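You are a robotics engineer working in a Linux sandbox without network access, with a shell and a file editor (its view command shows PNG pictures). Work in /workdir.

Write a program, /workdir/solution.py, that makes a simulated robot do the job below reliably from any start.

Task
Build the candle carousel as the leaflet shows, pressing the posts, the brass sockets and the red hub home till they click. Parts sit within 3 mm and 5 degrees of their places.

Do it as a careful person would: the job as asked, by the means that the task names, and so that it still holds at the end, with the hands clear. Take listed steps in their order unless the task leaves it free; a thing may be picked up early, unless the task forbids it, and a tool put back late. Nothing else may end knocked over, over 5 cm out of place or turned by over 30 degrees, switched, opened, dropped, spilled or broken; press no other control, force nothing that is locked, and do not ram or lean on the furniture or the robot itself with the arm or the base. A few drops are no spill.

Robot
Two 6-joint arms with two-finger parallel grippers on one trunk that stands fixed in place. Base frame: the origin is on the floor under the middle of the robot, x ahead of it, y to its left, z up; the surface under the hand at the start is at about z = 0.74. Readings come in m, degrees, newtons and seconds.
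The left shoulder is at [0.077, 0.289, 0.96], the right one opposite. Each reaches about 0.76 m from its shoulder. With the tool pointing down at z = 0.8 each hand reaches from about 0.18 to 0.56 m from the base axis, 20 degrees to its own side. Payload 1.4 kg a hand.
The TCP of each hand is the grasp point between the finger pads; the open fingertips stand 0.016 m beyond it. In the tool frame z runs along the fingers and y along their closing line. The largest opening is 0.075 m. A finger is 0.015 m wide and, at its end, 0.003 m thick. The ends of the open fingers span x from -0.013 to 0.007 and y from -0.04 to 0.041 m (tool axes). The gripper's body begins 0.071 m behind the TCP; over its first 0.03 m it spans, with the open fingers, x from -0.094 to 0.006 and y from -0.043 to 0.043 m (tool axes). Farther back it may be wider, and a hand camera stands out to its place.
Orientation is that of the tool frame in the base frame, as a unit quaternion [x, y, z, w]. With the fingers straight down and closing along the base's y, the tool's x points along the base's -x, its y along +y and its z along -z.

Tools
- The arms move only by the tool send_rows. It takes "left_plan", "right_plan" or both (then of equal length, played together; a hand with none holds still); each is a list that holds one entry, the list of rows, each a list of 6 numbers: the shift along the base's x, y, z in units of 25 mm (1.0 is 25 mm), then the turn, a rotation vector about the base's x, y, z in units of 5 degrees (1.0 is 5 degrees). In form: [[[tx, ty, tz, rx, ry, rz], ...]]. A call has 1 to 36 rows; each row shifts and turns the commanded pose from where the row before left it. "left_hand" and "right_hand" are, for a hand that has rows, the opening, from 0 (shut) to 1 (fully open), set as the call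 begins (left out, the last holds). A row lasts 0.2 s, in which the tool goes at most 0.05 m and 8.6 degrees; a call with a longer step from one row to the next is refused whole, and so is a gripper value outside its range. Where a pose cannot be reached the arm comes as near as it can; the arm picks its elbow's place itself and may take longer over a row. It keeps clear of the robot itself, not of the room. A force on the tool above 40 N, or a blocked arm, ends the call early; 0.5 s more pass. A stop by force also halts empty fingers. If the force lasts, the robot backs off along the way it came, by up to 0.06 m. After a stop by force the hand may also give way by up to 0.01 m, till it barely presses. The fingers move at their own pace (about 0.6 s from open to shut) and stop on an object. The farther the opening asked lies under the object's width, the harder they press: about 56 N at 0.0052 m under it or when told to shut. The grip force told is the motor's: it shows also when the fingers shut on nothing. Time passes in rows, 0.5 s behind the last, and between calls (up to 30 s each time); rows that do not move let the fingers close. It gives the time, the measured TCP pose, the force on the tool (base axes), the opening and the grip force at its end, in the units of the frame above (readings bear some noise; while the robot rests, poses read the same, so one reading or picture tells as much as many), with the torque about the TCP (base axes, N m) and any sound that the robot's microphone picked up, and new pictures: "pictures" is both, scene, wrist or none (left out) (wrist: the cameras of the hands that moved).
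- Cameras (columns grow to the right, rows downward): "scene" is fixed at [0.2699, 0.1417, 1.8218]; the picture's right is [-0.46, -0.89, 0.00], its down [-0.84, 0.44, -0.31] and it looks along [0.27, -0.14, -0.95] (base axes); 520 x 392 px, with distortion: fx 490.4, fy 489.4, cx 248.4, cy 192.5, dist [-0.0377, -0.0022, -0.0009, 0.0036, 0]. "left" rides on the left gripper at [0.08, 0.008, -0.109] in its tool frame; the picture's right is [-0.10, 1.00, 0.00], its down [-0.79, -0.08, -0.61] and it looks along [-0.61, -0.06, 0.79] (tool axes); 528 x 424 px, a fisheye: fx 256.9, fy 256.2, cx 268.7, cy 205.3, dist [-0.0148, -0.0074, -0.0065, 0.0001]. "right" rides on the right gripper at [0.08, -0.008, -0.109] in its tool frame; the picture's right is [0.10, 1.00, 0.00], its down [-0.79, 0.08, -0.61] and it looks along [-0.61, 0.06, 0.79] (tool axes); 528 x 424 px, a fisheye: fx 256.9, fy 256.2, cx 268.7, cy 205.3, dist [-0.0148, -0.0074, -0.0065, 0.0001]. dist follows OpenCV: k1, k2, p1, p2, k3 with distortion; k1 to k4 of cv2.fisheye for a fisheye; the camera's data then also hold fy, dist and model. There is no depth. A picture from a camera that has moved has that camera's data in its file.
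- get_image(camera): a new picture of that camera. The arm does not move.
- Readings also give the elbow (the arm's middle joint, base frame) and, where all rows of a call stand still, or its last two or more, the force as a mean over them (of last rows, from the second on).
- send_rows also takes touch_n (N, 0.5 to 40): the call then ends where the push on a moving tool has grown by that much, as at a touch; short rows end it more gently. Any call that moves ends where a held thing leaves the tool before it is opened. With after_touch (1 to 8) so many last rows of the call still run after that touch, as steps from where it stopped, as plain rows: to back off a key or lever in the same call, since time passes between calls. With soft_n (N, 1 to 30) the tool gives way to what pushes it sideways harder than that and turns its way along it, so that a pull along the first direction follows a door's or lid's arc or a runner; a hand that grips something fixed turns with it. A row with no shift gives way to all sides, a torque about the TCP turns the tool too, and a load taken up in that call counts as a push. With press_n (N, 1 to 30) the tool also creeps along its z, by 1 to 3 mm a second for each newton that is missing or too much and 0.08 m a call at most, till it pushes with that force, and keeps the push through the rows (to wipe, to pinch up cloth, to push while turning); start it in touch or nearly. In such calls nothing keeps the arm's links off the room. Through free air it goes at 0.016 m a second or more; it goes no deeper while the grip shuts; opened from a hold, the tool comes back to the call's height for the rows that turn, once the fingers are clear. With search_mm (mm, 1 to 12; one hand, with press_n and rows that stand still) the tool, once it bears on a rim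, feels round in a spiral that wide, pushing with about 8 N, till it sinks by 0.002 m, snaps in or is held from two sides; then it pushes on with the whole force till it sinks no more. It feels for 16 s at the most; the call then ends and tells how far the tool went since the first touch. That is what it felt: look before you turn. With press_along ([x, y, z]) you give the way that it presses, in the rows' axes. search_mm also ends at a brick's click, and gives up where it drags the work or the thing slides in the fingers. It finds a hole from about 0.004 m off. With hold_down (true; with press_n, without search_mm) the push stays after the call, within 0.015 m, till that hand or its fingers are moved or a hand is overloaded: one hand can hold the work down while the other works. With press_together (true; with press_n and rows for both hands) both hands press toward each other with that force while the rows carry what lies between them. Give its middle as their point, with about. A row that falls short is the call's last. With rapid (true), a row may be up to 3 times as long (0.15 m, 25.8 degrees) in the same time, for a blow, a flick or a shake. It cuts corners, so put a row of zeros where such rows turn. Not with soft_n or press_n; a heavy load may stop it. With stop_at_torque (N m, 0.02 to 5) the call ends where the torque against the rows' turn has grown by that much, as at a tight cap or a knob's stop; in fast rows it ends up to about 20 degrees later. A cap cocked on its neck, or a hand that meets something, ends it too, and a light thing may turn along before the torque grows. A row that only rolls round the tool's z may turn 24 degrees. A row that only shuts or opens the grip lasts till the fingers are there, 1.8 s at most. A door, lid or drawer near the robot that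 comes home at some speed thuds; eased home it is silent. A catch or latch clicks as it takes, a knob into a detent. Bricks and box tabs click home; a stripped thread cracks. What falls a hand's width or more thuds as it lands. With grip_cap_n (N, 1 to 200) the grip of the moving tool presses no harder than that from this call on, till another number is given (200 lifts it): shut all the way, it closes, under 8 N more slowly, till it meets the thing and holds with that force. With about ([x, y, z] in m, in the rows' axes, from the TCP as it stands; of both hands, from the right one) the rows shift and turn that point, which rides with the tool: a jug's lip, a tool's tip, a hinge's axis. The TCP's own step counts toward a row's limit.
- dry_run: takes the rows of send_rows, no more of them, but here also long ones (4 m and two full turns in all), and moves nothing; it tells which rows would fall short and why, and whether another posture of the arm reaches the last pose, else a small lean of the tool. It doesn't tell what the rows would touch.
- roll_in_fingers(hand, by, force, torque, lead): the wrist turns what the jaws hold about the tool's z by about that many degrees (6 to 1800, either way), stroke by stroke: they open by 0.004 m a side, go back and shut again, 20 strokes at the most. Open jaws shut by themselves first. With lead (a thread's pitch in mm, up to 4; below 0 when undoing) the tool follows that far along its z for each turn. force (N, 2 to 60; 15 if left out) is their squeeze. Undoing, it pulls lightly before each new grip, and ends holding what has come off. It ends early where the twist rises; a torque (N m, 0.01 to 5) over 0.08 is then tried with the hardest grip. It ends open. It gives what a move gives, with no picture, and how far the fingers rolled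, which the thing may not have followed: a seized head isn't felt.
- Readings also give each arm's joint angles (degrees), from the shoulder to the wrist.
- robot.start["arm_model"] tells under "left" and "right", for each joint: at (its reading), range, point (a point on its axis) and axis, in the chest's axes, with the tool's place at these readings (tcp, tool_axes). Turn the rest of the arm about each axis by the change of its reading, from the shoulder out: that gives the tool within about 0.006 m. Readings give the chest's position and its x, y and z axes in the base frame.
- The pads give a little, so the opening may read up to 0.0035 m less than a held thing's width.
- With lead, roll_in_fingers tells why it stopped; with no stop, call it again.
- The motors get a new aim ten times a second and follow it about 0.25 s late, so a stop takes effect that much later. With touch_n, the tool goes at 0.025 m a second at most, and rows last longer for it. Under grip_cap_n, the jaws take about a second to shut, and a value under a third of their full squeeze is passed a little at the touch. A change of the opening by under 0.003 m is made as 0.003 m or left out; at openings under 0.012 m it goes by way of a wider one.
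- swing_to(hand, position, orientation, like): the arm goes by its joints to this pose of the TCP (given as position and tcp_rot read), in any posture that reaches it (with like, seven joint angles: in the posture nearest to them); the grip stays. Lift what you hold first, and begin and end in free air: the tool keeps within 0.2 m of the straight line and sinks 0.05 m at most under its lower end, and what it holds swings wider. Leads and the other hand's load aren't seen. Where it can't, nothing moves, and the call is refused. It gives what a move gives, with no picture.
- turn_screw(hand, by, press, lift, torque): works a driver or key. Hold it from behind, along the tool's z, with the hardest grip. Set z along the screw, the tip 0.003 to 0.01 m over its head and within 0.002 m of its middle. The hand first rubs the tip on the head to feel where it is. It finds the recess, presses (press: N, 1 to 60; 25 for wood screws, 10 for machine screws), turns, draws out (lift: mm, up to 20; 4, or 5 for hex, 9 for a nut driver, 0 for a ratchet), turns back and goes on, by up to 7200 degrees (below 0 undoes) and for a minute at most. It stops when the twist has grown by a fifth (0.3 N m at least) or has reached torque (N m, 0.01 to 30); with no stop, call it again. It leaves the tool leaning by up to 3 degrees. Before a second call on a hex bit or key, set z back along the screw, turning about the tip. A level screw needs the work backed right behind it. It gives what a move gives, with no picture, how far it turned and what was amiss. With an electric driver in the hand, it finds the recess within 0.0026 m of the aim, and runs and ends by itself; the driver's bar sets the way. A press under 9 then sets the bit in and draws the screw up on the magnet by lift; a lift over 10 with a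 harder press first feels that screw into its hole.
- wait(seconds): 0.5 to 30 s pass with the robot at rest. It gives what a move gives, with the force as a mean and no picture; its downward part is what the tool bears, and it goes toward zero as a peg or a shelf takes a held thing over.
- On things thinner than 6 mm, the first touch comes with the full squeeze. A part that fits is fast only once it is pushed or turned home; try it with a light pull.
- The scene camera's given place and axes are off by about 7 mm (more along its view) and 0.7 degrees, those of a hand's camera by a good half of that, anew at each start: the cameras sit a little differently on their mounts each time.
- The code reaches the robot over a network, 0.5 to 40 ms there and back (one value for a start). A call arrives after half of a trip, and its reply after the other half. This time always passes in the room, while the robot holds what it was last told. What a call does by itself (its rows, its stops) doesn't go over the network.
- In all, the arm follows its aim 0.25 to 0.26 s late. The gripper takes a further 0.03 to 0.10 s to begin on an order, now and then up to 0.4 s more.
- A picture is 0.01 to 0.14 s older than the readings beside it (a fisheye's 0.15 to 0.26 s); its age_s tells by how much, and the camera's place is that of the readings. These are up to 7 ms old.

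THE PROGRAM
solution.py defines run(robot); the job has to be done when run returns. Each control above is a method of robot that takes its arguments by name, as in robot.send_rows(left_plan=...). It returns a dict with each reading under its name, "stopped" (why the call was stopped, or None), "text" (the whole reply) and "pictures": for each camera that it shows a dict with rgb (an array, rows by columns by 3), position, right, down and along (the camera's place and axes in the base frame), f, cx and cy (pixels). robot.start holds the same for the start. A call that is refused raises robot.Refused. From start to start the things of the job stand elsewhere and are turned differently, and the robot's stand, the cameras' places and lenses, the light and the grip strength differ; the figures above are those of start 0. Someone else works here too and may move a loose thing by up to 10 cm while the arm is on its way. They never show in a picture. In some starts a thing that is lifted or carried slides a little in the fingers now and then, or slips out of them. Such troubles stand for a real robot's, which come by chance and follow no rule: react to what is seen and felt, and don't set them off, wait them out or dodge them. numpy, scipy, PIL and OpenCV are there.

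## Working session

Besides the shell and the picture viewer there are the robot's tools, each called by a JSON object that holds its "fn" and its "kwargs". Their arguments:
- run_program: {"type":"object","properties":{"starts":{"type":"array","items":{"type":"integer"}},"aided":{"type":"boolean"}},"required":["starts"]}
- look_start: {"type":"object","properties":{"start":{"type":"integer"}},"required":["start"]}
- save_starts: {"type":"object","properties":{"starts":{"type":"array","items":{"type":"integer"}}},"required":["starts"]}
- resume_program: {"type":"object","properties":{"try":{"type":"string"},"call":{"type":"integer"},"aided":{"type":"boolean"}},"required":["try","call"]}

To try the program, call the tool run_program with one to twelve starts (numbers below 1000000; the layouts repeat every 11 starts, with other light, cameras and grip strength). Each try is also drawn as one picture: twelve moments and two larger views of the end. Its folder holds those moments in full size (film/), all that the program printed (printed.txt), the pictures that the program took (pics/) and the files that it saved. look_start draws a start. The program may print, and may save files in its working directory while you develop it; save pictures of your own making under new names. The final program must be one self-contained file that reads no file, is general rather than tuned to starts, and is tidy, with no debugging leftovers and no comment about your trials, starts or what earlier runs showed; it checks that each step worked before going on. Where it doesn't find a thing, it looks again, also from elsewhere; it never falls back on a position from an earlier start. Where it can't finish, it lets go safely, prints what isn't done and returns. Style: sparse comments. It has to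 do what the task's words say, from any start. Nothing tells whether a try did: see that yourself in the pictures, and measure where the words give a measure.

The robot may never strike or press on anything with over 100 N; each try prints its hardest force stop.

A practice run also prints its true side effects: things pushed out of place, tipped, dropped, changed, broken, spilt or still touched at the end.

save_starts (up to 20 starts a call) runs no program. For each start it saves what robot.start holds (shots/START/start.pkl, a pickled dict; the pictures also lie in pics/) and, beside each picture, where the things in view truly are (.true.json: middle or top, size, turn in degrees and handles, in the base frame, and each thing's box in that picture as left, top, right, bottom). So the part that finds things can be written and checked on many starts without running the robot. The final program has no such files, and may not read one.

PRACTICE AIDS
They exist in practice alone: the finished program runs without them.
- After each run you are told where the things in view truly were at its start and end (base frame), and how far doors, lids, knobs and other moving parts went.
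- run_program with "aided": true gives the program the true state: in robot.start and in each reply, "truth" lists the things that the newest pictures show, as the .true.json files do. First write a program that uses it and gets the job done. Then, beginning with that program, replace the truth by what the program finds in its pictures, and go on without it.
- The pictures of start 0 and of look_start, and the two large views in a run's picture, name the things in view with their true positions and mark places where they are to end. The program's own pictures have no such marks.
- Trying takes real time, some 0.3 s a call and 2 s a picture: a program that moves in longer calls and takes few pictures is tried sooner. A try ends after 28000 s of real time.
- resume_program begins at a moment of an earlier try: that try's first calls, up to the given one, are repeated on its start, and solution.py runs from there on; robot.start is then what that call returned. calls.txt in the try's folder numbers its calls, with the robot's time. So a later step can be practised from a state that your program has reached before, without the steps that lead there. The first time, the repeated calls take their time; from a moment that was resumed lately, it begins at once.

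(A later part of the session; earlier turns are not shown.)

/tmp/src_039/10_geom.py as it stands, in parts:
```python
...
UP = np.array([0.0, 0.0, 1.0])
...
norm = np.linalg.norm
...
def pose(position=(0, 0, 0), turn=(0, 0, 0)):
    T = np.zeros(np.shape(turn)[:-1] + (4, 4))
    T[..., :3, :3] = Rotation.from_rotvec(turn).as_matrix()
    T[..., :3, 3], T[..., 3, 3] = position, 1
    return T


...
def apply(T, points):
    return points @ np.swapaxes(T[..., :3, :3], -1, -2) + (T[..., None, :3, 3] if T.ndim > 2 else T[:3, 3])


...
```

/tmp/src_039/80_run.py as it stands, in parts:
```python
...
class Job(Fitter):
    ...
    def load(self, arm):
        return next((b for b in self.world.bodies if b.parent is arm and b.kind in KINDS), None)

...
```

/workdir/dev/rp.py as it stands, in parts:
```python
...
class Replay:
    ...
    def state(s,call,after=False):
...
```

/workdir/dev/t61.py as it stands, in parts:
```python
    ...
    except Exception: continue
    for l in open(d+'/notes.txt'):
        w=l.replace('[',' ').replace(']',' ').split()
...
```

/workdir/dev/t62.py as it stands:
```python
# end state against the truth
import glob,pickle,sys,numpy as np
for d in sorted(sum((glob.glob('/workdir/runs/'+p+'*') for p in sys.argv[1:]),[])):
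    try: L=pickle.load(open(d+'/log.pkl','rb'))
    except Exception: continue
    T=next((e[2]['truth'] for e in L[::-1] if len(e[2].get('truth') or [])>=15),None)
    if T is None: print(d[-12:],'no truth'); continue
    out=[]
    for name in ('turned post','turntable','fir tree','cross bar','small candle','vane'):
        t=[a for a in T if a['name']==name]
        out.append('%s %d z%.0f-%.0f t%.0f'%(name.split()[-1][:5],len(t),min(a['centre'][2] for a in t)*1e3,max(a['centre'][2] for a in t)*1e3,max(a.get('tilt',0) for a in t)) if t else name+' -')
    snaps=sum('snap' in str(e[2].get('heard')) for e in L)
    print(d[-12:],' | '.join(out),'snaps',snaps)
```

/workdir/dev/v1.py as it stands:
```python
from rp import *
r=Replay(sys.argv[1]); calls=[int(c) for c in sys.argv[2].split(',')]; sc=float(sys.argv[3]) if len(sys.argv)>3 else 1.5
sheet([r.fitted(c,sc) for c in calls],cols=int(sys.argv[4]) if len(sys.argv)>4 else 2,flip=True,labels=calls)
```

{"fn": "run_program", "kwargs": {"starts": [102,203,297,239,209,294,218,285,273,206,288,216], "aided": true}}

```text
start 102: the program ran to its end; ended at 1652 s after 1019 calls; force stops 0; side effects: none; picture: runs/044_start102/film.png
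truly, at the start (base frame, m): carousel base middle [0.492, -0.046, 0.765], turned -89.0 degrees; turntable middle [0.554, 0.153, 0.825], turned -82.0 degrees; fir tree middle [0.549, -0.215, 0.785], turned -10.0 degrees; small candle middle [0.579, -0.347, 0.782], turned -10.0 degrees; fir tree middle [0.541, -0.264, 0.785], turned -10.0 degrees; small candle middle [0.571, -0.396, 0.782], turned -10.0 degrees; fir tree middle [0.532, -0.313, 0.785], turned -10.0 degrees; small candle middle [0.563, -0.445, 0.782], turned -10.0 degrees; cross bar middle [0.396, -0.309, 0.746], turned -99.0 degrees; vane middle [0.421, 0.394, 0.766], turned -6.0 degrees; vane middle [0.416, 0.349, 0.766], turned -6.0 degrees; vane middle [0.411, 0.304, 0.766], turned -6.0 degrees; vane middle [0.406, 0.26, 0.766], turned -6.0 degrees; vane middle [0.401, 0.215, 0.766], turned -6.0 degrees; vane middle [0.396, 0.17, 0.766], turned -6.0 degrees; turned post middle [0.596, -0.248, 0.828], turned -10.0 degrees
truly, at the end (base frame, m): carousel base middle [0.459, -0.033, 0.765], turned -93.0 degrees; turntable middle [0.459, -0.033, 0.853], turned 153.0 degrees; fir tree middle [0.476, -0.001, 0.802], turned -128.0 degrees; small candle middle [0.548, -0.039, 0.804], turned 71.0 degrees; fir tree middle [0.479, -0.065, 0.802], turned -120.0 degrees; small candle middle [0.411, 0.043, 0.804], turned 35.0 degrees; fir tree middle [0.422, -0.035, 0.802], turned -55.0 degrees; small candle middle [0.403, -0.105, 0.804], turned 27.0 degrees; cross bar middle [0.459, -0.033, 0.9], turned -93.0 degrees; vane middle [0.509, -0.078, 0.947], turned -42.0 degrees; vane middle [0.523, -0.012, 0.947], turned 18.0 degrees; vane middle [0.472, 0.033, 0.947], turned 78.0 degrees; vane middle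 [0.409, 0.011, 0.947], turned 138.0 degrees; vane middle [0.395, -0.055, 0.947], turned -162.0 degrees; vane middle [0.445, -0.099, 0.947], turned -102.0 degrees; turned post middle [0.455, -0.111, 0.83], turned 11.0 degrees
The carousel is built.
cpu 188 calls 1019

start 203: the program ran to its end; ended at 1604 s after 1026 calls; force stops 0; side effects: none; picture: runs/044_start203/film.png
truly, at the start (base frame, m): carousel base middle [0.499, -0.036, 0.765], turned -95.0 degrees; turntable middle [0.577, 0.193, 0.825], turned -90.0 degrees; fir tree middle [0.539, -0.228, 0.785], turned 2.0 degrees; small candle middle [0.595, -0.351, 0.782], turned 2.0 degrees; fir tree middle [0.541, -0.278, 0.785], turned 2.0 degrees; small candle middle [0.597, -0.401, 0.782], turned 2.0 degrees; fir tree middle [0.542, -0.328, 0.785], turned 2.0 degrees; small candle middle [0.598, -0.451, 0.782], turned 2.0 degrees; cross bar middle [0.397, -0.307, 0.746], turned -71.0 degrees; vane middle [0.455, 0.365, 0.766], turned -28.0 degrees; vane middle [0.434, 0.326, 0.766], turned -28.0 degrees; vane middle [0.413, 0.286, 0.766], turned -28.0 degrees; vane middle [0.392, 0.246, 0.766], turned -28.0 degrees; vane middle [0.371, 0.206, 0.766], turned -28.0 degrees; vane middle [0.349, 0.167, 0.766], turned -28.0 degrees; turned post middle [0.592, -0.251, 0.828], turned 2.0 degrees
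truly, at the end (base frame, m): carousel base middle [0.471, -0.015, 0.765], turned -96.0 degrees; turntable middle [0.472, -0.015, 0.853], turned -1.0 degrees; fir tree middle [0.471, -0.052, 0.802], turned 34.0 degrees; small candle middle [0.561, -0.025, 0.804], turned 76.0 degrees; fir tree middle [0.44, 0.004, 0.802], turned 56.0 degrees; small candle middle [0.428, 0.064, 0.803], turned 48.0 degrees; fir tree middle [0.504, 0.003, 0.802], turned -59.0 degrees; small candle middle [0.412, -0.083, 0.804], turned 39.0 degrees; cross bar middle [0.472, -0.015, 0.9], turned 84.0 degrees; vane middle [0.517, -0.065, 0.947], turned -48.0 degrees; vane middle [0.537, -0.001, 0.947], turned 12.0 degrees; vane middle [0.492, 0.049, 0.947], turned 72.0 degrees; vane middle [0.426, 0.034, 0.947], turned 132.0 degrees; vane middle [0.406, -0.03, 0.947], turned -168.0 degrees; vane middle [0.451, -0.079, 0.947], turned -108.0 degrees; turned post middle [0.463, -0.093, 0.83], turned 24.0 degrees
The carousel is built.
cpu 186 calls 1026

start 297: the program ran to its end; ended at 1592 s after 1029 calls; force stops 0; side effects: none; picture: runs/044_start297/film.png
truly, at the start (base frame, m): carousel base middle [0.484, -0.053, 0.765], turned -90.0 degrees; turntable middle [0.603, 0.161, 0.825], turned -97.0 degrees; fir tree middle [0.532, -0.232, 0.785], turned 1.0 degrees; small candle middle [0.586, -0.356, 0.782], turned 1.0 degrees; fir tree middle [0.533, -0.282, 0.785], turned 1.0 degrees; small candle middle [0.587, -0.406, 0.782], turned 1.0 degrees; fir tree middle [0.533, -0.332, 0.785], turned 1.0 degrees; small candle middle [0.587, -0.456, 0.782], turned 1.0 degrees; cross bar middle [0.385, -0.33, 0.746], turned -100.0 degrees; vane middle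 [0.473, 0.332, 0.766], turned -12.0 degrees; vane middle [0.463, 0.288, 0.766], turned -12.0 degrees; vane middle [0.453, 0.244, 0.766], turned -12.0 degrees; vane middle [0.444, 0.2, 0.766], turned -12.0 degrees; vane middle [0.434, 0.156, 0.766], turned -12.0 degrees; vane middle [0.424, 0.112, 0.766], turned -12.0 degrees; turned post middle [0.584, -0.256, 0.828], turned 1.0 degrees
truly, at the end (base frame, m): carousel base middle [0.457, -0.068, 0.765], turned -91.0 degrees; turntable middle [0.458, -0.069, 0.853], turned 12.0 degrees; fir tree middle [0.465, -0.105, 0.802], turned 68.0 degrees; small candle middle [0.547, -0.069, 0.804], turned 93.0 degrees; fir tree middle [0.422, -0.057, 0.802], turned 25.0 degrees; small candle middle [0.407, 0.006, 0.804], turned 45.0 degrees; fir tree middle [0.486, -0.044, 0.802], turned -44.0 degrees; small candle middle [0.406, -0.142, 0.804], turned 32.0 degrees; cross bar middle [0.458, -0.068, 0.9], turned -91.0 degrees; vane middle [0.499, -0.121, 0.947], turned -52.0 degrees; vane middle [0.524, -0.059, 0.947], turned 8.0 degrees; vane middle [0.483, -0.006, 0.947], turned 68.0 degrees; vane middle [0.416, -0.016, 0.947], turned 128.0 degrees; vane middle [0.391, -0.078, 0.947], turned -172.0 degrees; vane middle [0.433, -0.131, 0.947], turned -112.0 degrees; turned post middle [0.457, -0.146, 0.83], turned 16.0 degrees
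The carousel is built.
cpu 199 calls 1029

start 239: the program ran to its end; ended at 1583 s after 976 calls; force stops 0; side effects: none; picture: runs/044_start239/film.png
truly, at the start (base frame, m): carousel base middle [0.53, -0.028, 0.765], turned -91.0 degrees; turntable middle [0.554, 0.179, 0.825], turned -92.0 degrees; fir tree middle [0.505, -0.203, 0.785], turned 7.0 degrees; small candle middle [0.571, -0.321, 0.782], turned 7.0 degrees; fir tree middle [0.511, -0.253, 0.785], turned 7.0 degrees; small candle middle [0.577, -0.37, 0.782], turned 7.0 degrees; fir tree middle [0.517, -0.302, 0.785], turned 7.0 degrees; small candle middle [0.583, -0.42, 0.782], turned 7.0 degrees; cross bar middle [0.395, -0.323, 0.746], turned -90.0 degrees; vane middle [0.362, 0.387, 0.766], turned 10.0 degrees; vane middle [0.37, 0.342, 0.766], turned 10.0 degrees; vane middle [0.378, 0.298, 0.766], turned 10.0 degrees; vane middle [0.385, 0.254, 0.766], turned 10.0 degrees; vane middle [0.393, 0.209, 0.766], turned 10.0 degrees; vane middle [0.401, 0.165, 0.766], turned 10.0 degrees; turned post middle [0.56, -0.222, 0.828], turned 7.0 degrees
truly, at the end (base frame, m): carousel base middle [0.467, -0.015, 0.765], turned -95.0 degrees; turntable middle [0.467, -0.015, 0.853], turned -7.0 degrees; fir tree middle [0.462, -0.052, 0.802], turned 38.0 degrees; small candle middle [0.556, -0.023, 0.804], turned 79.0 degrees; fir tree middle [0.437, 0.008, 0.802], turned -19.0 degrees; small candle middle [0.422, 0.064, 0.804], turned 50.0 degrees; fir tree middle [0.501, 0.0, 0.802], turned -65.0 degrees; small candle middle [0.409, -0.084, 0.804], turned 51.0 degrees; cross bar middle [0.467, -0.015, 0.9], turned 85.0 degrees; vane middle [0.508, -0.068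, 0.947], turned -52.0 degrees; vane middle [0.534, -0.005, 0.947], turned 8.0 degrees; vane middle [0.492, 0.048, 0.947], turned 68.0 degrees; vane middle [0.425, 0.038, 0.947], turned 128.0 degrees; vane middle [0.4, -0.024, 0.947], turned -172.0 degrees; vane middle [0.442, -0.077, 0.947], turned -112.0 degrees; turned post middle [0.46, -0.092, 0.83], turned 25.0 degrees
The carousel is built.
cpu 209 calls 976

start 209: the program ran to its end; ended at 560 s after 312 calls; force stops 0; side effects: none; picture: runs/044_start209/film.png
truly, at the start (base frame, m): carousel base middle [0.484, -0.053, 0.765], turned -90.0 degrees; turntable middle [0.603, 0.161, 0.825], turned -97.0 degrees; fir tree middle [0.532, -0.232, 0.785], turned 1.0 degrees; small candle middle [0.586, -0.356, 0.782], turned 1.0 degrees; fir tree middle [0.533, -0.282, 0.785], turned 1.0 degrees; small candle middle [0.587, -0.406, 0.782], turned 1.0 degrees; fir tree middle [0.533, -0.332, 0.785], turned 1.0 degrees; small candle middle [0.587, -0.456, 0.782], turned 1.0 degrees; cross bar middle [0.385, -0.33, 0.746], turned -100.0 degrees; vane middle [0.473, 0.332, 0.766], turned -12.0 degrees; vane middle [0.463, 0.288, 0.766], turned -12.0 degrees; vane middle [0.453, 0.244, 0.766], turned -12.0 degrees; vane middle [0.444, 0.2, 0.766], turned -12.0 degrees; vane middle [0.434, 0.156, 0.766], turned -12.0 degrees; vane middle [0.424, 0.112, 0.766], turned -12.0 degrees; turned post middle [0.584, -0.256, 0.828], turned 1.0 degrees
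truly, at the end (base frame, m): carousel base middle [0.34, -0.051, 0.765], turned -40.0 degrees; turntable middle [0.514, 0.027, 0.819], turned -151.0 degrees; fir tree middle [0.532, -0.232, 0.785], turned 1.0 degrees; small candle middle [0.586, -0.356, 0.782], turned 1.0 degrees; fir tree middle [0.533, -0.282, 0.785], turned 1.0 degrees; small candle middle [0.587, -0.406, 0.782], turned 1.0 degrees; fir tree middle [0.533, -0.332, 0.785], turned 1.0 degrees; small candle middle [0.587, -0.456, 0.782], turned 1.0 degrees; cross bar middle [0.385, -0.33, 0.746], turned -100.0 degrees; vane middle [0.472, 0.332, 0.766], turned -12.0 degrees; vane middle [0.463, 0.288, 0.766], turned -12.0 degrees; vane middle [0.453, 0.244, 0.766], turned -12.0 degrees; vane middle [0.444, 0.2, 0.766], turned -12.0 degrees; vane middle [0.434, 0.156, 0.766], turned -12.0 degrees; vane middle [0.425, 0.116, 0.767], turned -8.0 degrees; turned post middle [0.401, -0.101, 0.83], turned 66.0 degrees
Gave up: the turntable is not where it was
Not fitted: turntable, tree, tree, tree, bar, socket, socket, socket, candle, candle, candle, hub, vane, vane, vane, vane, vane, vane
cpu 150 calls 312

start 294: the program ran to its end; ended at 1838 s after 1194 calls; force stops 0; side effects: none; picture: runs/044_start294/film.png
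truly, at the start (base frame, m): carousel base middle [0.53, -0.028, 0.765], turned -91.0 degrees; turntable middle [0.554, 0.179, 0.825], turned -92.0 degrees; fir tree middle [0.505, -0.203, 0.785], turned 7.0 degrees; small candle middle [0.571, -0.321, 0.782], turned 7.0 degrees; fir tree middle [0.511, -0.253, 0.785], turned 7.0 degrees; small candle middle [0.577, -0.37, 0.782], turned 7.0 degrees; fir tree middle [0.517, -0.302, 0.785], turned 7.0 degrees; small candle middle [0.583, -0.42, 0.782], turned 7.0 degrees; cross bar middle [0.395, -0.323, 0.746], turned -90.0 degrees; vane middle [0.362, 0.387, 0.766], turned 10.0 degrees; vane middle [0.37, 0.342, 0.766], turned 10.0 degrees; vane middle [0.378, 0.298, 0.766], turned 10.0 degrees; vane middle [0.385, 0.254, 0.766], turned 10.0 degrees; vane middle [0.393, 0.209, 0.766], turned 10.0 degrees; vane middle [0.401, 0.165, 0.766], turned 10.0 degrees; turned post middle [0.56, -0.222, 0.828], turned 7.0 degrees
truly, at the end (base frame, m): carousel base middle [0.462, -0.019, 0.765], turned -92.0 degrees; turntable middle [0.462, -0.019, 0.853], turned -2.0 degrees; fir tree middle [0.46, -0.056, 0.802], turned 43.0 degrees; small candle middle [0.552, -0.023, 0.803], turned 90.0 degrees; fir tree middle [0.43, 0.001, 0.802], turned 7.0 degrees; small candle middle [0.414, 0.057, 0.804], turned 39.0 degrees; fir tree middle [0.495, -0.001, 0.802], turned -59.0 degrees; small candle middle [0.407, -0.09, 0.804], turned 51.0 degrees; cross bar middle [0.462, -0.019, 0.9], turned -92.0 degrees; vane middle [0.506, -0.07, 0.947], turned -49.0 degrees; vane middle [0.528, -0.006, 0.947], turned 11.0 degrees; vane middle [0.484, 0.045, 0.947], turned 71.0 degrees; vane middle [0.418, 0.032, 0.947], turned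 131.0 degrees; vane middle [0.396, -0.031, 0.947], turned -169.0 degrees; vane middle [0.44, -0.082, 0.947], turned -109.0 degrees; turned post middle [0.458, -0.097, 0.83], turned 26.0 degrees
The carousel is built.
cpu 213 calls 1194

start 218: the program ran to its end; ended at 2278 s after 1421 calls; force stops 0; side effects: none; picture: runs/044_start218/film.png
truly, at the start (base frame, m): carousel base middle [0.529, -0.039, 0.765], turned -96.0 degrees; turntable middle [0.543, 0.188, 0.825], turned -84.0 degrees; fir tree middle [0.541, -0.223, 0.785], turned 8.0 degrees; small candle middle [0.611, -0.339, 0.782], turned 8.0 degrees; fir tree middle [0.548, -0.272, 0.785], turned 8.0 degrees; small candle middle [0.618, -0.388, 0.782], turned 8.0 degrees; fir tree middle [0.556, -0.322, 0.785], turned 8.0 degrees; small candle middle [0.625, -0.438, 0.782], turned 8.0 degrees; cross bar middle [0.426, -0.305, 0.746], turned -106.0 degrees; vane middle [0.423, 0.361, 0.766], turned -28.0 degrees; vane middle [0.403, 0.321, 0.766], turned -28.0 degrees; vane middle [0.382, 0.281, 0.766], turned -28.0 degrees; vane middle [0.361, 0.241, 0.766], turned -28.0 degrees; vane middle [0.34, 0.201, 0.766], turned -28.0 degrees; vane middle [0.319, 0.161, 0.766], turned -28.0 degrees; turned post middle [0.596, -0.24, 0.828], turned 8.0 degrees
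truly, at the end (base frame, m): carousel base middle [0.467, -0.019, 0.765], turned -97.0 degrees; turntable middle [0.467, -0.019, 0.853], turned 37.0 degrees; fir tree middle [0.489, -0.049, 0.802], turned 117.0 degrees; small candle middle [0.556, -0.03, 0.804], turned 81.0 degrees; fir tree middle [0.43, -0.024, 0.802], turned 51.0 degrees; small candle middle [0.424, 0.06, 0.804], turned 53.0 degrees; fir tree middle [0.481, 0.015, 0.802], turned -4.0 degrees; small candle middle [0.407, -0.086, 0.804], turned 44.0 degrees; cross bar middle [0.467, -0.02, 0.9], turned -97.0 degrees; vane middle [0.513, -0.069, 0.947], turned -47.0 degrees; vane middle [0.532, -0.004, 0.947], turned 13.0 degrees; vane middle [0.486, 0.045, 0.947], turned 73.0 degrees; vane middle [0.421, 0.03, 0.947], turned 133.0 degrees; vane middle [0.447, -0.084, 0.947], turned -107.0 degrees; vane middle [0.401, -0.035, 0.947], turned -167.0 degrees; turned post middle [0.457, -0.097, 0.83], turned 30.0 degrees
The carousel is built.
cpu 341 calls 1421

start 285: the program ran to its end; ended at 1575 s after 1014 calls; force stops 0; side effects: none; picture: runs/044_start285/film.png
truly, at the start (base frame, m): carousel base middle [0.496, -0.037, 0.765], turned -92.0 degrees; turntable middle [0.556, 0.167, 0.825], turned -80.0 degrees; fir tree middle [0.574, -0.217, 0.785], turned -8.0 degrees; small candle middle [0.607, -0.349, 0.782], turned -8.0 degrees; fir tree middle [0.567, -0.267, 0.785], turned -8.0 degrees; small candle middle [0.6, -0.398, 0.782], turned -8.0 degrees; fir tree middle [0.56, -0.316, 0.785], turned -8.0 degrees; small candle middle [0.593, -0.447, 0.782], turned -8.0 degrees; cross bar middle [0.43, -0.317, 0.746], turned -67.0 degrees; vane middle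 [0.405, 0.347, 0.766], turned -3.0 degrees; vane middle [0.402, 0.302, 0.766], turned -3.0 degrees; vane middle [0.4, 0.257, 0.766], turned -3.0 degrees; vane middle [0.398, 0.212, 0.766], turned -3.0 degrees; vane middle [0.395, 0.167, 0.766], turned -3.0 degrees; vane middle [0.393, 0.122, 0.766], turned -3.0 degrees; turned post middle [0.622, -0.25, 0.828], turned -8.0 degrees
truly, at the end (base frame, m): carousel base middle [0.468, -0.053, 0.765], turned -94.0 degrees; turntable middle [0.469, -0.053, 0.853], turned 134.0 degrees; fir tree middle [0.495, -0.027, 0.802], turned -96.0 degrees; small candle middle [0.558, -0.059, 0.804], turned 73.0 degrees; fir tree middle [0.478, -0.088, 0.802], turned 178.0 degrees; small candle middle [0.423, 0.025, 0.804], turned 35.0 degrees; fir tree middle [0.433, -0.042, 0.802], turned -102.0 degrees; small candle middle [0.412, -0.122, 0.804], turned 25.0 degrees; cross bar middle [0.469, -0.052, 0.9], turned 86.0 degrees; vane middle [0.515, -0.101, 0.947], turned -47.0 degrees; vane middle [0.534, -0.037, 0.947], turned 13.0 degrees; vane middle [0.488, 0.012, 0.947], turned 73.0 degrees; vane middle [0.423, -0.003, 0.947], turned 133.0 degrees; vane middle [0.403, -0.068, 0.947], turned -167.0 degrees; vane middle [0.449, -0.117, 0.947], turned -107.0 degrees; turned post middle [0.462, -0.13, 0.83], turned 10.0 degrees
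The carousel is built.
cpu 188 calls 1014

start 273: the program ran to its end; ended at 1820 s after 1168 calls; force stops 0; side effects: none; picture: runs/044_start273/film.png
truly, at the start (base frame, m): carousel base middle [0.529, -0.039, 0.765], turned -96.0 degrees; turntable middle [0.543, 0.188, 0.825], turned -84.0 degrees; fir tree middle [0.541, -0.223, 0.785], turned 8.0 degrees; small candle middle [0.611, -0.339, 0.782], turned 8.0 degrees; fir tree middle [0.548, -0.272, 0.785], turned 8.0 degrees; small candle middle [0.618, -0.388, 0.782], turned 8.0 degrees; fir tree middle [0.556, -0.322, 0.785], turned 8.0 degrees; small candle middle [0.625, -0.438, 0.782], turned 8.0 degrees; cross bar middle [0.426, -0.305, 0.746], turned -106.0 degrees; vane middle [0.423, 0.361, 0.766], turned -28.0 degrees; vane middle [0.403, 0.321, 0.766], turned -28.0 degrees; vane middle [0.382, 0.281, 0.766], turned -28.0 degrees; vane middle [0.361, 0.241, 0.766], turned -28.0 degrees; vane middle [0.34, 0.201, 0.766], turned -28.0 degrees; vane middle [0.319, 0.161, 0.766], turned -28.0 degrees; turned post middle [0.596, -0.24, 0.828], turned 8.0 degrees
truly, at the end (base frame, m): carousel base middle [0.471, -0.019, 0.765], turned -97.0 degrees; turntable middle [0.47, -0.02, 0.853], turned 35.0 degrees; fir tree middle [0.491, -0.05, 0.802], turned 93.0 degrees; small candle middle [0.56, -0.03, 0.804], turned 91.0 degrees; fir tree middle [0.433, -0.023, 0.802], turned 26.0 degrees; small candle middle [0.428, 0.06, 0.804], turned 42.0 degrees; fir tree middle [0.487, 0.014, 0.802], turned -16.0 degrees; small candle middle [0.412, -0.087, 0.804], turned 44.0 degrees; cross bar middle [0.471, -0.02, 0.9], turned -97.0 degrees; vane middle [0.536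, -0.004, 0.947], turned 13.0 degrees; vane middle [0.49, 0.045, 0.947], turned 73.0 degrees; vane middle [0.424, 0.029, 0.947], turned 133.0 degrees; vane middle [0.405, -0.035, 0.947], turned -167.0 degrees; vane middle [0.451, -0.084, 0.947], turned -107.0 degrees; vane middle [0.517, -0.068, 0.947], turned -47.0 degrees; turned post middle [0.462, -0.097, 0.83], turned 30.0 degrees
The carousel is built.
cpu 243 calls 1168

start 206: the program ran to its end; ended at 1640 s after 1018 calls; force stops 0; side effects: none; picture: runs/044_start206/film.png
truly, at the start (base frame, m): carousel base middle [0.53, -0.028, 0.765], turned -91.0 degrees; turntable middle [0.554, 0.179, 0.825], turned -92.0 degrees; fir tree middle [0.505, -0.203, 0.785], turned 7.0 degrees; small candle middle [0.571, -0.321, 0.782], turned 7.0 degrees; fir tree middle [0.511, -0.253, 0.785], turned 7.0 degrees; small candle middle [0.577, -0.37, 0.782], turned 7.0 degrees; fir tree middle [0.517, -0.302, 0.785], turned 7.0 degrees; small candle middle [0.583, -0.42, 0.782], turned 7.0 degrees; cross bar middle [0.395, -0.323, 0.746], turned -90.0 degrees; vane middle [0.362, 0.387, 0.766], turned 10.0 degrees; vane middle [0.37, 0.342, 0.766], turned 10.0 degrees; vane middle [0.378, 0.298, 0.766], turned 10.0 degrees; vane middle [0.385, 0.254, 0.766], turned 10.0 degrees; vane middle [0.393, 0.209, 0.766], turned 10.0 degrees; vane middle [0.401, 0.165, 0.766], turned 10.0 degrees; turned post middle [0.56, -0.222, 0.828], turned 7.0 degrees
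truly, at the end (base frame, m): carousel base middle [0.472, -0.016, 0.765], turned -97.0 degrees; turntable middle [0.472, -0.016, 0.853], turned -11.0 degrees; fir tree middle [0.465, -0.052, 0.802], turned 27.0 degrees; small candle middle [0.561, -0.027, 0.804], turned 88.0 degrees; fir tree middle [0.444, 0.008, 0.802], turned 19.0 degrees; small candle middle [0.43, 0.064, 0.804], turned 50.0 degrees; fir tree middle [0.507, -0.004, 0.802], turned -62.0 degrees; small candle middle [0.412, -0.083, 0.803], turned 42.0 degrees; cross bar middle [0.472, -0.016, 0.9], turned 83.0 degrees; vane middle [0.518, -0.065, 0.947], turned -47.0 degrees; vane middle [0.537, -0.001, 0.947], turned 13.0 degrees; vane middle [0.491, 0.048, 0.947], turned 73.0 degrees; vane middle [0.426, 0.033, 0.947], turned 133.0 degrees; vane middle [0.406, -0.031, 0.947], turned -167.0 degrees; vane middle [0.452, -0.08, 0.947], turned -107.0 degrees; turned post middle [0.462, -0.093, 0.83], turned 25.0 degrees
The carousel is built.
cpu 192 calls 1018

start 288: the program ran to its end; ended at 1640 s after 1001 calls; force stops 0; side effects: none; picture: runs/044_start288/film.png
truly, at the start (base frame, m): carousel base middle [0.538, -0.04, 0.765], turned -89.0 degrees; turntable middle [0.623, 0.176, 0.825], turned -100.0 degrees; fir tree middle [0.526, -0.251, 0.785], turned 7.0 degrees; small candle middle [0.592, -0.369, 0.782], turned 7.0 degrees; fir tree middle [0.532, -0.301, 0.785], turned 7.0 degrees; small candle middle [0.598, -0.419, 0.782], turned 7.0 degrees; fir tree middle [0.538, -0.35, 0.785], turned 7.0 degrees; small candle middle [0.604, -0.468, 0.782], turned 7.0 degrees; cross bar middle [0.367, -0.28, 0.746], turned -116.0 degrees; vane middle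 [0.446, 0.362, 0.766], turned -6.0 degrees; vane middle [0.441, 0.318, 0.766], turned -6.0 degrees; vane middle [0.436, 0.273, 0.766], turned -6.0 degrees; vane middle [0.431, 0.228, 0.766], turned -6.0 degrees; vane middle [0.426, 0.183, 0.766], turned -6.0 degrees; vane middle [0.422, 0.139, 0.766], turned -6.0 degrees; turned post middle [0.58, -0.27, 0.828], turned 7.0 degrees
truly, at the end (base frame, m): carousel base middle [0.462, -0.045, 0.765], turned -96.0 degrees; turntable middle [0.463, -0.045, 0.853], turned 17.0 degrees; fir tree middle [0.473, -0.081, 0.802], turned 74.0 degrees; small candle middle [0.552, -0.056, 0.804], turned 90.0 degrees; fir tree middle [0.426, -0.036, 0.802], turned 26.0 degrees; small candle middle [0.419, 0.034, 0.804], turned 52.0 degrees; fir tree middle [0.488, -0.018, 0.802], turned -33.0 degrees; small candle middle [0.402, -0.112, 0.804], turned 53.0 degrees; cross bar middle [0.463, -0.045, 0.9], turned -96.0 degrees; vane middle [0.505, -0.097, 0.947], turned -50.0 degrees; vane middle [0.529, -0.034, 0.947], turned 10.0 degrees; vane middle [0.486, 0.018, 0.947], turned 70.0 degrees; vane middle [0.42, 0.007, 0.947], turned 130.0 degrees; vane middle [0.396, -0.056, 0.947], turned -170.0 degrees; vane middle [0.439, -0.108, 0.947], turned -110.0 degrees; turned post middle [0.454, -0.123, 0.83], turned 29.0 degrees
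The carousel is built.
cpu 201 calls 1001

start 216: the program ran to its end; ended at 1622 s after 1008 calls; force stops 0; side effects: none; picture: runs/044_start216/film.png
truly, at the start (base frame, m): carousel base middle [0.493, -0.041, 0.765], turned -95.0 degrees; turntable middle [0.595, 0.155, 0.825], turned -90.0 degrees; fir tree middle [0.559, -0.237, 0.785], turned -9.0 degrees; small candle middle [0.592, -0.369, 0.782], turned -9.0 degrees; fir tree middle [0.551, -0.287, 0.785], turned -9.0 degrees; small candle middle [0.584, -0.418, 0.782], turned -9.0 degrees; fir tree middle [0.544, -0.336, 0.785], turned -9.0 degrees; small candle middle [0.577, -0.468, 0.782], turned -9.0 degrees; cross bar middle [0.365, -0.303, 0.746], turned -75.0 degrees; vane middle [0.481, 0.386, 0.766], turned -6.0 degrees; vane middle [0.477, 0.341, 0.766], turned -6.0 degrees; vane middle [0.472, 0.297, 0.766], turned -6.0 degrees; vane middle [0.468, 0.252, 0.766], turned -6.0 degrees; vane middle [0.463, 0.207, 0.766], turned -6.0 degrees; vane middle [0.458, 0.162, 0.766], turned -6.0 degrees; turned post middle [0.606, -0.27, 0.828], turned -9.0 degrees
truly, at the end (base frame, m): carousel base middle [0.467, -0.022, 0.765], turned -97.0 degrees; turntable middle [0.467, -0.022, 0.853], turned 155.0 degrees; fir tree middle [0.483, 0.012, 0.802], turned -122.0 degrees; small candle middle [0.556, -0.033, 0.804], turned 67.0 degrees; fir tree middle [0.488, -0.052, 0.802], turned -164.0 degrees; small candle middle [0.423, 0.058, 0.804], turned 49.0 degrees; fir tree middle [0.43, -0.025, 0.802], turned -20.0 degrees; small candle middle [0.407, -0.09, 0.804], turned 31.0 degrees; cross bar middle [0.467, -0.021, 0.9], turned 83.0 degrees; vane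 middle [0.515, -0.069, 0.947], turned -44.0 degrees; vane middle [0.531, -0.003, 0.947], turned 16.0 degrees; vane middle [0.483, 0.043, 0.947], turned 76.0 degrees; vane middle [0.418, 0.025, 0.947], turned 136.0 degrees; vane middle [0.402, -0.041, 0.947], turned -164.0 degrees; vane middle [0.451, -0.087, 0.947], turned -104.0 degrees; turned post middle [0.457, -0.099, 0.83], turned 16.0 degrees
The carousel is built.
cpu 183 calls 1008
```

```bash
cd /workdir/dev; python3 t62.py 044 | cut -c1-160 | grep -v "z830-830 t0 | turnt 1 z853-853 t0 | tree 3 z802-802 t0 | bar 1 z900-900 t0 | candl 3 z80[34]-804 t[012] | vane 6 z947-947 t2 snaps 6"; grep -c TROUBLE ../runs/044_*/notes.txt | tr '\n' ' ' | sed 's/..\/runs\/044_start//g;s/\/notes.txt//g'; echo; grep -v guess ../runs/044_start209/notes.txt | awk '/STEP 2/{p=1} p' | grep -vE "fit (left|right|scene) (rack|tray|hub|bar|vane|post:.* cand)" | cut -c1-140 | head -90
```

```text
044_start209 post 1 z830-830 t0 | turnt 1 z819-819 t69 | tree 3 z785-785 t0 | bar 1 z746-746 t0 | candl 3 z782-782 t0 | vane 6 z766-767 t2 snaps 2
102:0 203:0 206:0 209:11 216:0 218:5 239:0 273:0 285:0 288:0 294:2 297:0 
193 STEP 2 turntable cpu 96 wall 458
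193 plan turntable 25 20.8 20.8
195 route 3 0 19
198   fit left turn:0.82/308 s1.5
200   fit left turn:0.80/322 s0.7
202   fit left turn:0.81/336 s3.3
208 grip miss [-0.35 -0.48 0.20 -0.07 -0.23 -0.16]
210 width 0.006
212   fit left turn:0.82/305 s1.1
212 in hand [-0.06 0.02 1.19 -0.05 -0.03 -0.51] 0.82
212 aim [20.6] -0.584
212 outlook right 2.45 44
212 withdraw [39.6 15.3 42.4]
213 route 3 0 5
215 route 4 0 42
219   fit left base:0.08/47 post:0.02/64 post:0.28/10 s1.2
219   fit left base:0.03/47 post:0.02/62 post:0.74/15 s1.0
219   fit left base:0.05/46 post:0.02/63 post:0.74/15 s1.1
219 find base [0.46 -0.07 0.74] 0.12 [0.047 0.0224 0.74]
219   fit left base:0.06/46 post:0.02/68 post:0.73/17 s1.8
219 find base [0.46 -0.07 0.74] 0.126 [0.0568 0.0228 0.728]
219   fit left base:0.10/46 post:0.01/59 post:0.77/17 s2.3
219 find base [0.46 -0.07 0.74] 0.151 [0.0983 0.0113 0.768]
219   fit left base:0.08/49 post:0.01/71 post:0.86/18 s1.5
219 find base [0.46 -0.07 0.74] 0.146 [0.0798 0.0122 0.855]
219   fit left base:0.04/50 post:0.02/51 post:0.11/42 s1.6
219 find base [0.46 -0.07 0.74] 0.0524 [0.0375 0.0188 0.11]
219   fit left base:0.05/46 post:0.02/69 post:0.77/20 s1.6
219 find base [0.46 -0.07 0.74] 0.143 [0.0513 0.0201 0.774]
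219   fit left base:0.09/38 post:0.03/45 post:0.13/44 s1.6
219 find base [0.46 -0.07 0.74] 0.0827 [0.0891 0.0296 0.132]
219   fit left base:0.19/69 post:0.01/71 post:0.49/22 s1.9
219 find base [0.46 -0.07 0.74] 0.151 [0.186 0.0108 0.493]
219   fit left base:0.06/49 post:0.04/35 post:0.03/49 s0.8
219 find base [0.46 -0.07 0.74] 0.0431 [0.0596 0.0359 0.0319]
219   fit left base:0.21/64 post:0.04/70 post:0.38/26 s1.0
219 find base [0.46 -0.07 0.74] 0.159 [0.207 0.0355 0.375]
219   fit left base:0.07/49 post:0.10/39 post:0.02/60 s0.4
219 find base [0.46 -0.07 0.74] 0.0585 [0.072 0.098 0.0223]
219   fit left base:0.06/50 post:0.06/68 post:0.30/25 s0.8
219 find base [0.46 -0.07 0.74] 0.1 [0.057 0.0571 0.3]
219   fit left base:0.20/65 post:0.08/47 post:0.01/62 s1.4
219 find base [0.46 -0.07 0.74] 0.1 [0.2 0.0793 0.0135]
219 TROUBLE the base is not where it was insert look look
222   fit scene base:0.73/63 post:0.43/13 s1.6
222 find base [0.38 -0.10 0.86] 0.676 [0.727 0.433]
222   fit scene base:0.73/64 post:0.41/13 s4.6
222 find base [0.36 -0.11 0.86] 0.675 [0.728 0.414]
222   fit scene base:0.20/50 post:0.62/3 s1.9
222 find base [0.46 -0.07 0.74] 0.229 [0.203]
222   fit scene base:0.74/66 post:0.18/9 s0.5
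222 find base [0.38 -0.10 0.86] 0.667 [0.736]
222   fit scene base:0.73/66 post:0.26/10 s4.5
222   fit scene base:0.74/66 s4.5
222 find base [0.36 -0.11 0.86] 0.672 [0.736 0.265]
222   fit scene base:0.21/46 post:0.80/2 s1.5
222 find base [0.46 -0.07 0.74] 0.239 [0.207]
222   fit scene base:0.81/62 post:0.18/0 post:0.24/12 s0.7
222   fit scene base:0.80/61 post:0.17/0 s0.6
222 find base [0.38 -0.10 0.86] 0.705 [0.804 0.238]
223   fit left base:0.60/55 post:0.15/36 post:0.27/44 s2.5
223   fit left base:0.60/56 s1.5
223   fit left base:0.60/55 post:0.11/38 post:0.25/36 s3.0
223   fit left base:0.59/54 s0.7
223   fit left base:0.60/55 post:0.12/39 post:0.21/38 s0.8
223 find base [0.39 -0.10 0.74] 0.348 [0.6 0.125 0.214]
223   fit left base:0.58/55 post:0.19/39 post:0.21/43 s2.5
223   fit left base:0.57/50 s0.6
223 find base [0.39 -0.10 0.74] 0.352 [0.566 0.189 0.214]
223   fit left base:0.57/59 post:0.06/38 post:0.27/33 s1.3
223 find base [0.39 -0.10 0.74] 0.347 [0.573 0.0633 0.272]
223   fit left base:0.55/49 post:0.07/54 post:0.04/64 s1.8
223 find base [0.39 -0.10 0.74] 0.199 [0.553 0.0667 0.0407]
223   fit left base:0.65/50 post:0.22/37 post:0.32/34 s2.0
223   fit left base:0.62/53 s0.6
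223 find base [0.39 -0.10 0.74] 0.426 [0.616 0.216 0.322]
223   fit left base:0.55/48 post:0.04/62 post:0.04/73 s0.8
223 find base [0.39 -0.10 0.74] 0.173 [0.548 0.0384 0.0418]
223   fit left base:0.81/53 post:0.86/36 post:0.86/18 s1.8
223 find base [0.39 -0.10 0.74] 0.836 [0.808 0.863 0.861]
224   fit right base:0.58/87 post:0.77/67 post:0.78/98 s1.3
224 withdraw [35.7 35.0 -0.0]
225 aim [20.8] -0.584
225 outlook right 2.55 36
225 route 2 0 1
226 route 4 0 28
230   fit left base:0.05/20 post:0.32/38 s1.1
230   fit left post:0.88/43 s3.8
230 shifted base 0.225 0.878
230 TROUBLE the base has moved insert look look
```

```bash
cd /workdir/dev; export OMP_NUM_THREADS=1; grep -v guess ../runs/044_start209/notes.txt | awk '$1>=230' | grep -vE "fit (left|right|scene) (rack|tray|hub|bar|vane|post:.* cand)|find " | cut -c1-120 | head -60; python3 - <<'E'
import pickle,numpy as np
L=pickle.load(open('/workdir/runs/044_start209/log.pkl','rb')); last=None
for i,e in enumerate(L):
    t={a['name']:a for a in e[2].get('truth') or []}
    if 'carousel base' in t:
        b=t['carousel base']; cur=(tuple(np.round(b['centre'],3)),round(b['yaw']),round(b.get('tilt',0)))
        if last is None or np.linalg.norm(np.subtract(cur[0],last[0]))>0.004 or abs(cur[1]-last[1])>2: print(i,[float(v) for v in cur[0]],cur[1:]); last=cur
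E
```

```text
230   fit left base:0.05/20 post:0.32/38 s1.1
230   fit left post:0.88/43 s3.8
230 shifted base 0.225 0.878
230 TROUBLE the base has moved insert look look
233   fit scene base:0.86/46 s1.1
234   fit left post:0.91/45 s4.5
235   fit right base:0.87/152 post:0.41/62 post:0.84/28 s1.6
236 withdraw [-10.5 48.9 -0.0]
237 withdraw [-5.2 -24.9 15.9]
238 aim [20.8] -0.584
238 outlook right 2.79 10
238 route 2 0 1
240   fit left post:0.91/53 s2.1
240   fit left turn:0.20/298 s3.6
240   fit left turn:0.25/299 s2.5
240   fit left turn:0.28/306 s2.0
240   fit left turn:0.31/309 s2.3
240   fit left turn:0.31/313 s2.0
240   fit left turn:0.27/299 s2.8
240   fit left turn:0.33/296 s4.1
240   fit left turn:0.27/299 s2.6
240   fit left turn:0.25/299 s2.2
240   fit left turn:0.27/266 s3.2
240   fit left turn:0.28/267 s3.0
240   fit left turn:0.26/268 s3.4
240   fit left turn:0.23/304 s2.1
240   fit left turn:0.27/179 s3.2
240 TROUBLE the turntable is not where it was insert look look
243   fit scene base:0.87/53 post:0.87/4 s0.7
244   fit left post:0.91/45 s2.1
245   fit right base:0.88/149 post:0.47/55 post:0.81/41 s0.9
245 withdraw [-4.6 19.5 -0.0]
246 withdraw [-2.2 -9.7 -0.0]
247 aim [20.8] -0.584
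247 outlook right 2.72 3
247 route 2 0 1
249   fit left post:0.91/52 s2.1
249   fit left turn:0.27/300 s3.8
249   fit left turn:0.29/302 s2.6
249   fit left turn:0.27/294 s2.4
249   fit left turn:0.29/296 s1.6
249   fit left turn:0.32/303 s1.8
249   fit left turn:0.31/313 s2.6
249   fit left turn:0.25/304 s2.7
249   fit left turn:0.28/302 s2.3
249   fit left turn:0.28/296 s2.8
249   fit left turn:0.25/274 s3.1
249   fit left turn:0.22/288 s2.4
249   fit left turn:0.28/252 s3.5
249   fit left turn:0.19/309 s1.2
249   fit left turn:0.23/176 s1.9
249 TROUBLE the turntable is not where it was insert look look
252   fit scene base:0.79/51 post:0.89/4 s0.9
253   fit left post:0.91/43 s2.5
254   fit right base:0.90/146 post:0.43/54 post:0.85/43 s1.5
254 withdraw [2.2 9.8 -0.0]
255 withdraw [-2.5 -3.1 -0.0]
256 aim [20.8] -0.584
256 outlook right 2.71 5
256 route 2 0 1
0 [0.484, -0.053, 0.765] (-90, 0)
30 [0.461, -0.068, 0.765] (-90, 0)
217 [0.386, -0.093, 0.771] (-46, 4)
218 [0.384, -0.092, 0.765] (-45, 0)
229 [0.378, -0.068, 0.769] (-33, 3)
231 [0.379, -0.068, 0.765] (-33, 0)
239 [0.378, -0.067, 0.769] (-33, 3)
241 [0.379, -0.068, 0.765] (-33, 0)
248 [0.378, -0.067, 0.769] (-33, 3)
251 [0.378, -0.068, 0.765] (-33, 0)
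257 [0.377, -0.067, 0.769] (-33, 3)
260 [0.377, -0.068, 0.765] (-34, 0)
264 [0.346, -0.059, 0.769] (-42, 3)
266 [0.34, -0.051, 0.765] (-40, 0)
```

View /workdir/runs/044_start209/film.png

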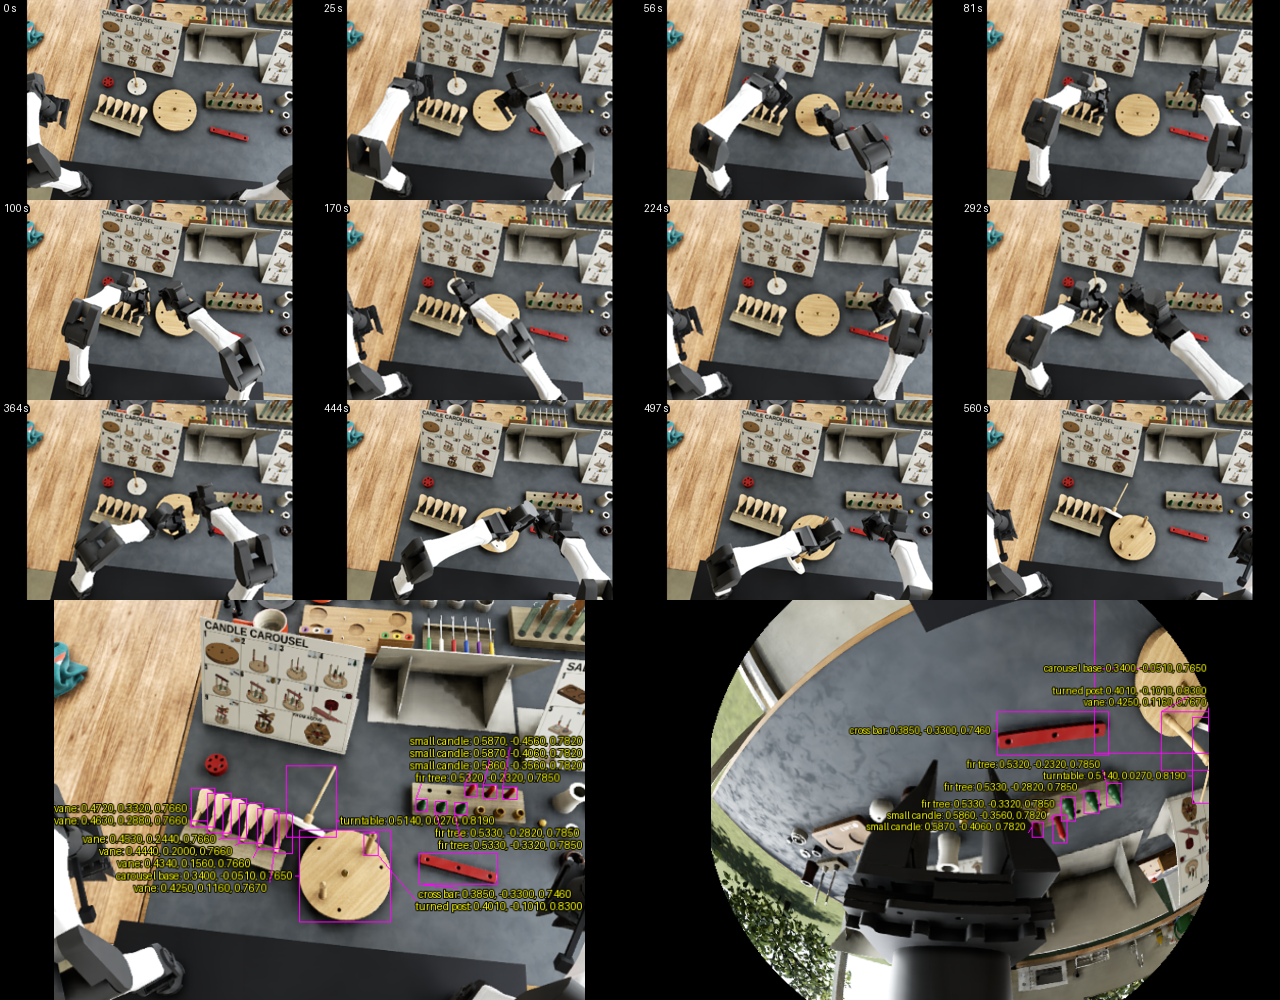

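```bash
cd /workdir/dev; export OMP_NUM_THREADS=1; cat > /tmp/d.py <<'E'
from rp import *
R=Replay('044_start209'); L=R.L
for i in list(range(208,220))+[223,225,226,227,228,229,230,231]:
    t={a['name']:a for a in L[i][2].get('truth') or []}; k=L[i][1]
    s=' '.join('%s %s y%d t%d'%(n[-5:],np.round(np.array(t[n]['centre'])*1000),t[n]['yaw'],t[n].get('tilt',0)) for n in ('carousel base','turntable') if n in t)
    print(i,L[i][0][:4],[(a,len(b[0])) for a,b in k.items() if 'plan' in a],s,L[i][2].get('left_position'),L[i][2].get('left_contact_force'),L[i][2].get('left_width'))
R.state(212,True); J=R.job; print('believed base',J.base.pose()[:3,3],'turntable',apply(J.turntable.pose(),UP*0.085),J.turntable.pose()[:3,2])
for p in J.stock['post']: print(p.pose()[:3,3],p.parent.kind)
E
PYTHONPATH=.:$PYTHONPATH python3 /tmp/d.py; grep -E "STEP|TROUBLE|placed|discov|INJ|REPLY" ../runs/044_start209/notes.txt | awk '$1<200' | cut -c1-170; python3 v1.py 044_start209 212,219,223,224,230,240 0.8 3
```

```text
208 send [('left_plan', 3)]  base [461. -69. 765.] y-90 t0 table [603. 161. 825.] y-97 t0 [0.6027, 0.1646, 0.8359] [1.1, 0.4, 0.0] 0.0235
209 send [('left_plan', 1)]  base [461. -69. 765.] y-90 t0 table [603. 161. 825.] y-97 t0 [0.6028, 0.1645, 0.8359] [-2.0, 0.0, -1.1] 0.0235
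210 send [('left_plan', 1)]  base [461. -69. 765.] y-90 t0 table [603. 161. 825.] y-97 t0 [0.6028, 0.1643, 0.8361] [-1.8, 0.5, -0.1] 0.006
211 send [('left_plan', 8)]  base [461. -69. 765.] y-90 t0 table [600. 162. 854.] y-97 t1 [0.5998, 0.1647, 0.8663] [0.0, -0.2, -4.0] 0.006
212 get_ []  base [461. -69. 765.] y-90 t0 table [600. 162. 854.] y-97 t1 None None None
213 send [('right_plan', 10)]  base [461. -69. 765.] y-90 t0 table [600. 162. 855.] y-97 t1 [0.5997, 0.1647, 0.8672] [0.6, -1.2, -3.3] 0.006
214 send [('right_plan', 5)]  base [461. -69. 765.] y-90 t0 table [600. 162. 855.] y-97 t1 [0.5999, 0.1646, 0.8677] [0.3, -0.7, -3.6] 0.006
215 send [('right_plan', 15)]  base [461. -69. 765.] y-90 t0 table [601. 162. 857.] y-97 t1 [0.6007, 0.1645, 0.8688] [1.6, -0.1, -3.0] 0.006
216 send [('left_plan', 8)]  base [461. -69. 765.] y-90 t0 table [582. 159. 919.] y-89 t1 [0.5807, 0.1611, 0.9948] [0.0, 0.0, -3.7] 0.006
217 send [('left_plan', 15)]  base [386. -93. 771.] y-46 t4 table [395. -41. 970.] y-117 t4 [0.3947, -0.0409, 1.0478] [7.4, -6.0, -1.1] 0.006
218 send [('left_plan', 9)]  base [384. -92. 765.] y-45 t0 table [394. -78. 875.] y-118 t3 [0.3913, -0.0723, 0.9513] [3.9, -3.0, 2.4] 0.006
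219 get_ []  base [384. -92. 765.] y-45 t0 table [394. -78. 875.] y-118 t3 None None None
223 get_ []  base [384. -92. 765.] y-45 t0 table [393. -80. 875.] y-118 t3 None None None
225 send [('left_plan', 7)]  base [384. -92. 765.] y-45 t0 table [430. -44. 875.] y-118 t3 [0.43, -0.0358, 0.95] [-3.0, 2.7, -2.2] 0.006
226 send [('right_plan', 8)]  base [384. -92. 765.] y-45 t0 table [430. -44. 874.] y-118 t3 [0.4301, -0.0358, 0.9499] [-3.4, 3.0, -1.0] 0.006
227 send [('left_plan', 13)]  base [384. -92. 765.] y-45 t0 table [ 378.   -1. 1019.] y-117 t4 [0.382, 0.0014, 1.0941] [-6.1, 6.2, -7.0] 0.006
228 send [('left_plan', 7)]  base [384. -92. 765.] y-45 t0 table [368. -90. 978.] y-161 t19 [0.3818, -0.1057, 1.0476] [1.9, -1.2, 4.4] 0.0058
229 send [('left_plan', 8)]  base [378. -68. 769.] y-33 t3 table [ 325. -106.  951.] y139 t50 [0.3612, -0.147, 0.9974] [4.8, -4.5, 3.8] 0.006
230 get_ []  base [378. -67. 769.] y-33 t3 table [ 325. -106.  951.] y139 t50 None None None
231 send [('left_plan', 2)]  base [379. -68. 765.] y-33 t0 table [ 329. -111.  953.] y139 t49 [0.3657, -0.1512, 1.0022] [0.5, 1.3, -0.8] 0.006
believed base [ 0.46 -0.07  0.74] turntable [0.6  0.16 0.86] [ 0.02 -0.    1.  ]
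[0.46 0.01 0.76] base
[ 0.46 -0.15  0.76] base
13 STEP 0 post cpu 11 wall 43
53 REPLY stopped in row 16 (right hand): the held thing left the tool; the commanded pose is now the measured one {'stopped in row 16 (right hand)': 'the held thing left 
53 TROUBLE stopped in row 16 (right hand): the held thing left the tool; the commanded pose is now the measured one follow _sd send
63 discovered True 8.54 table [461.2 76.4 748.3] [0.99 0.15 -0.01]
71 discovered True 10.4 table [461.0 76.7 748.7] [0.99 0.15 -0.01]
103 discovered True 5.35 table [400.1 -363.9 752.6] [0.49 -0.87 -0.03]
110 discovered True 12.1 table [402.6 -365.5 749.0] [0.50 -0.87 -0.01]
143 REPLY None {'heard': 'snap'}
148 placed post [-0.16 0.01 -0.15 0.08 -0.10 0.00] 0.852 [462.2 7.6 762.3]
148 STEP 1 post cpu 90 wall 378
188 REPLY None {'heard': 'snap'}
193 placed post [0.47 0.06 -0.12 -0.11 0.01 -0.00] 0.853 [460.9 -149.2 762.1]
193 STEP 2 turntable cpu 96 wall 458
```

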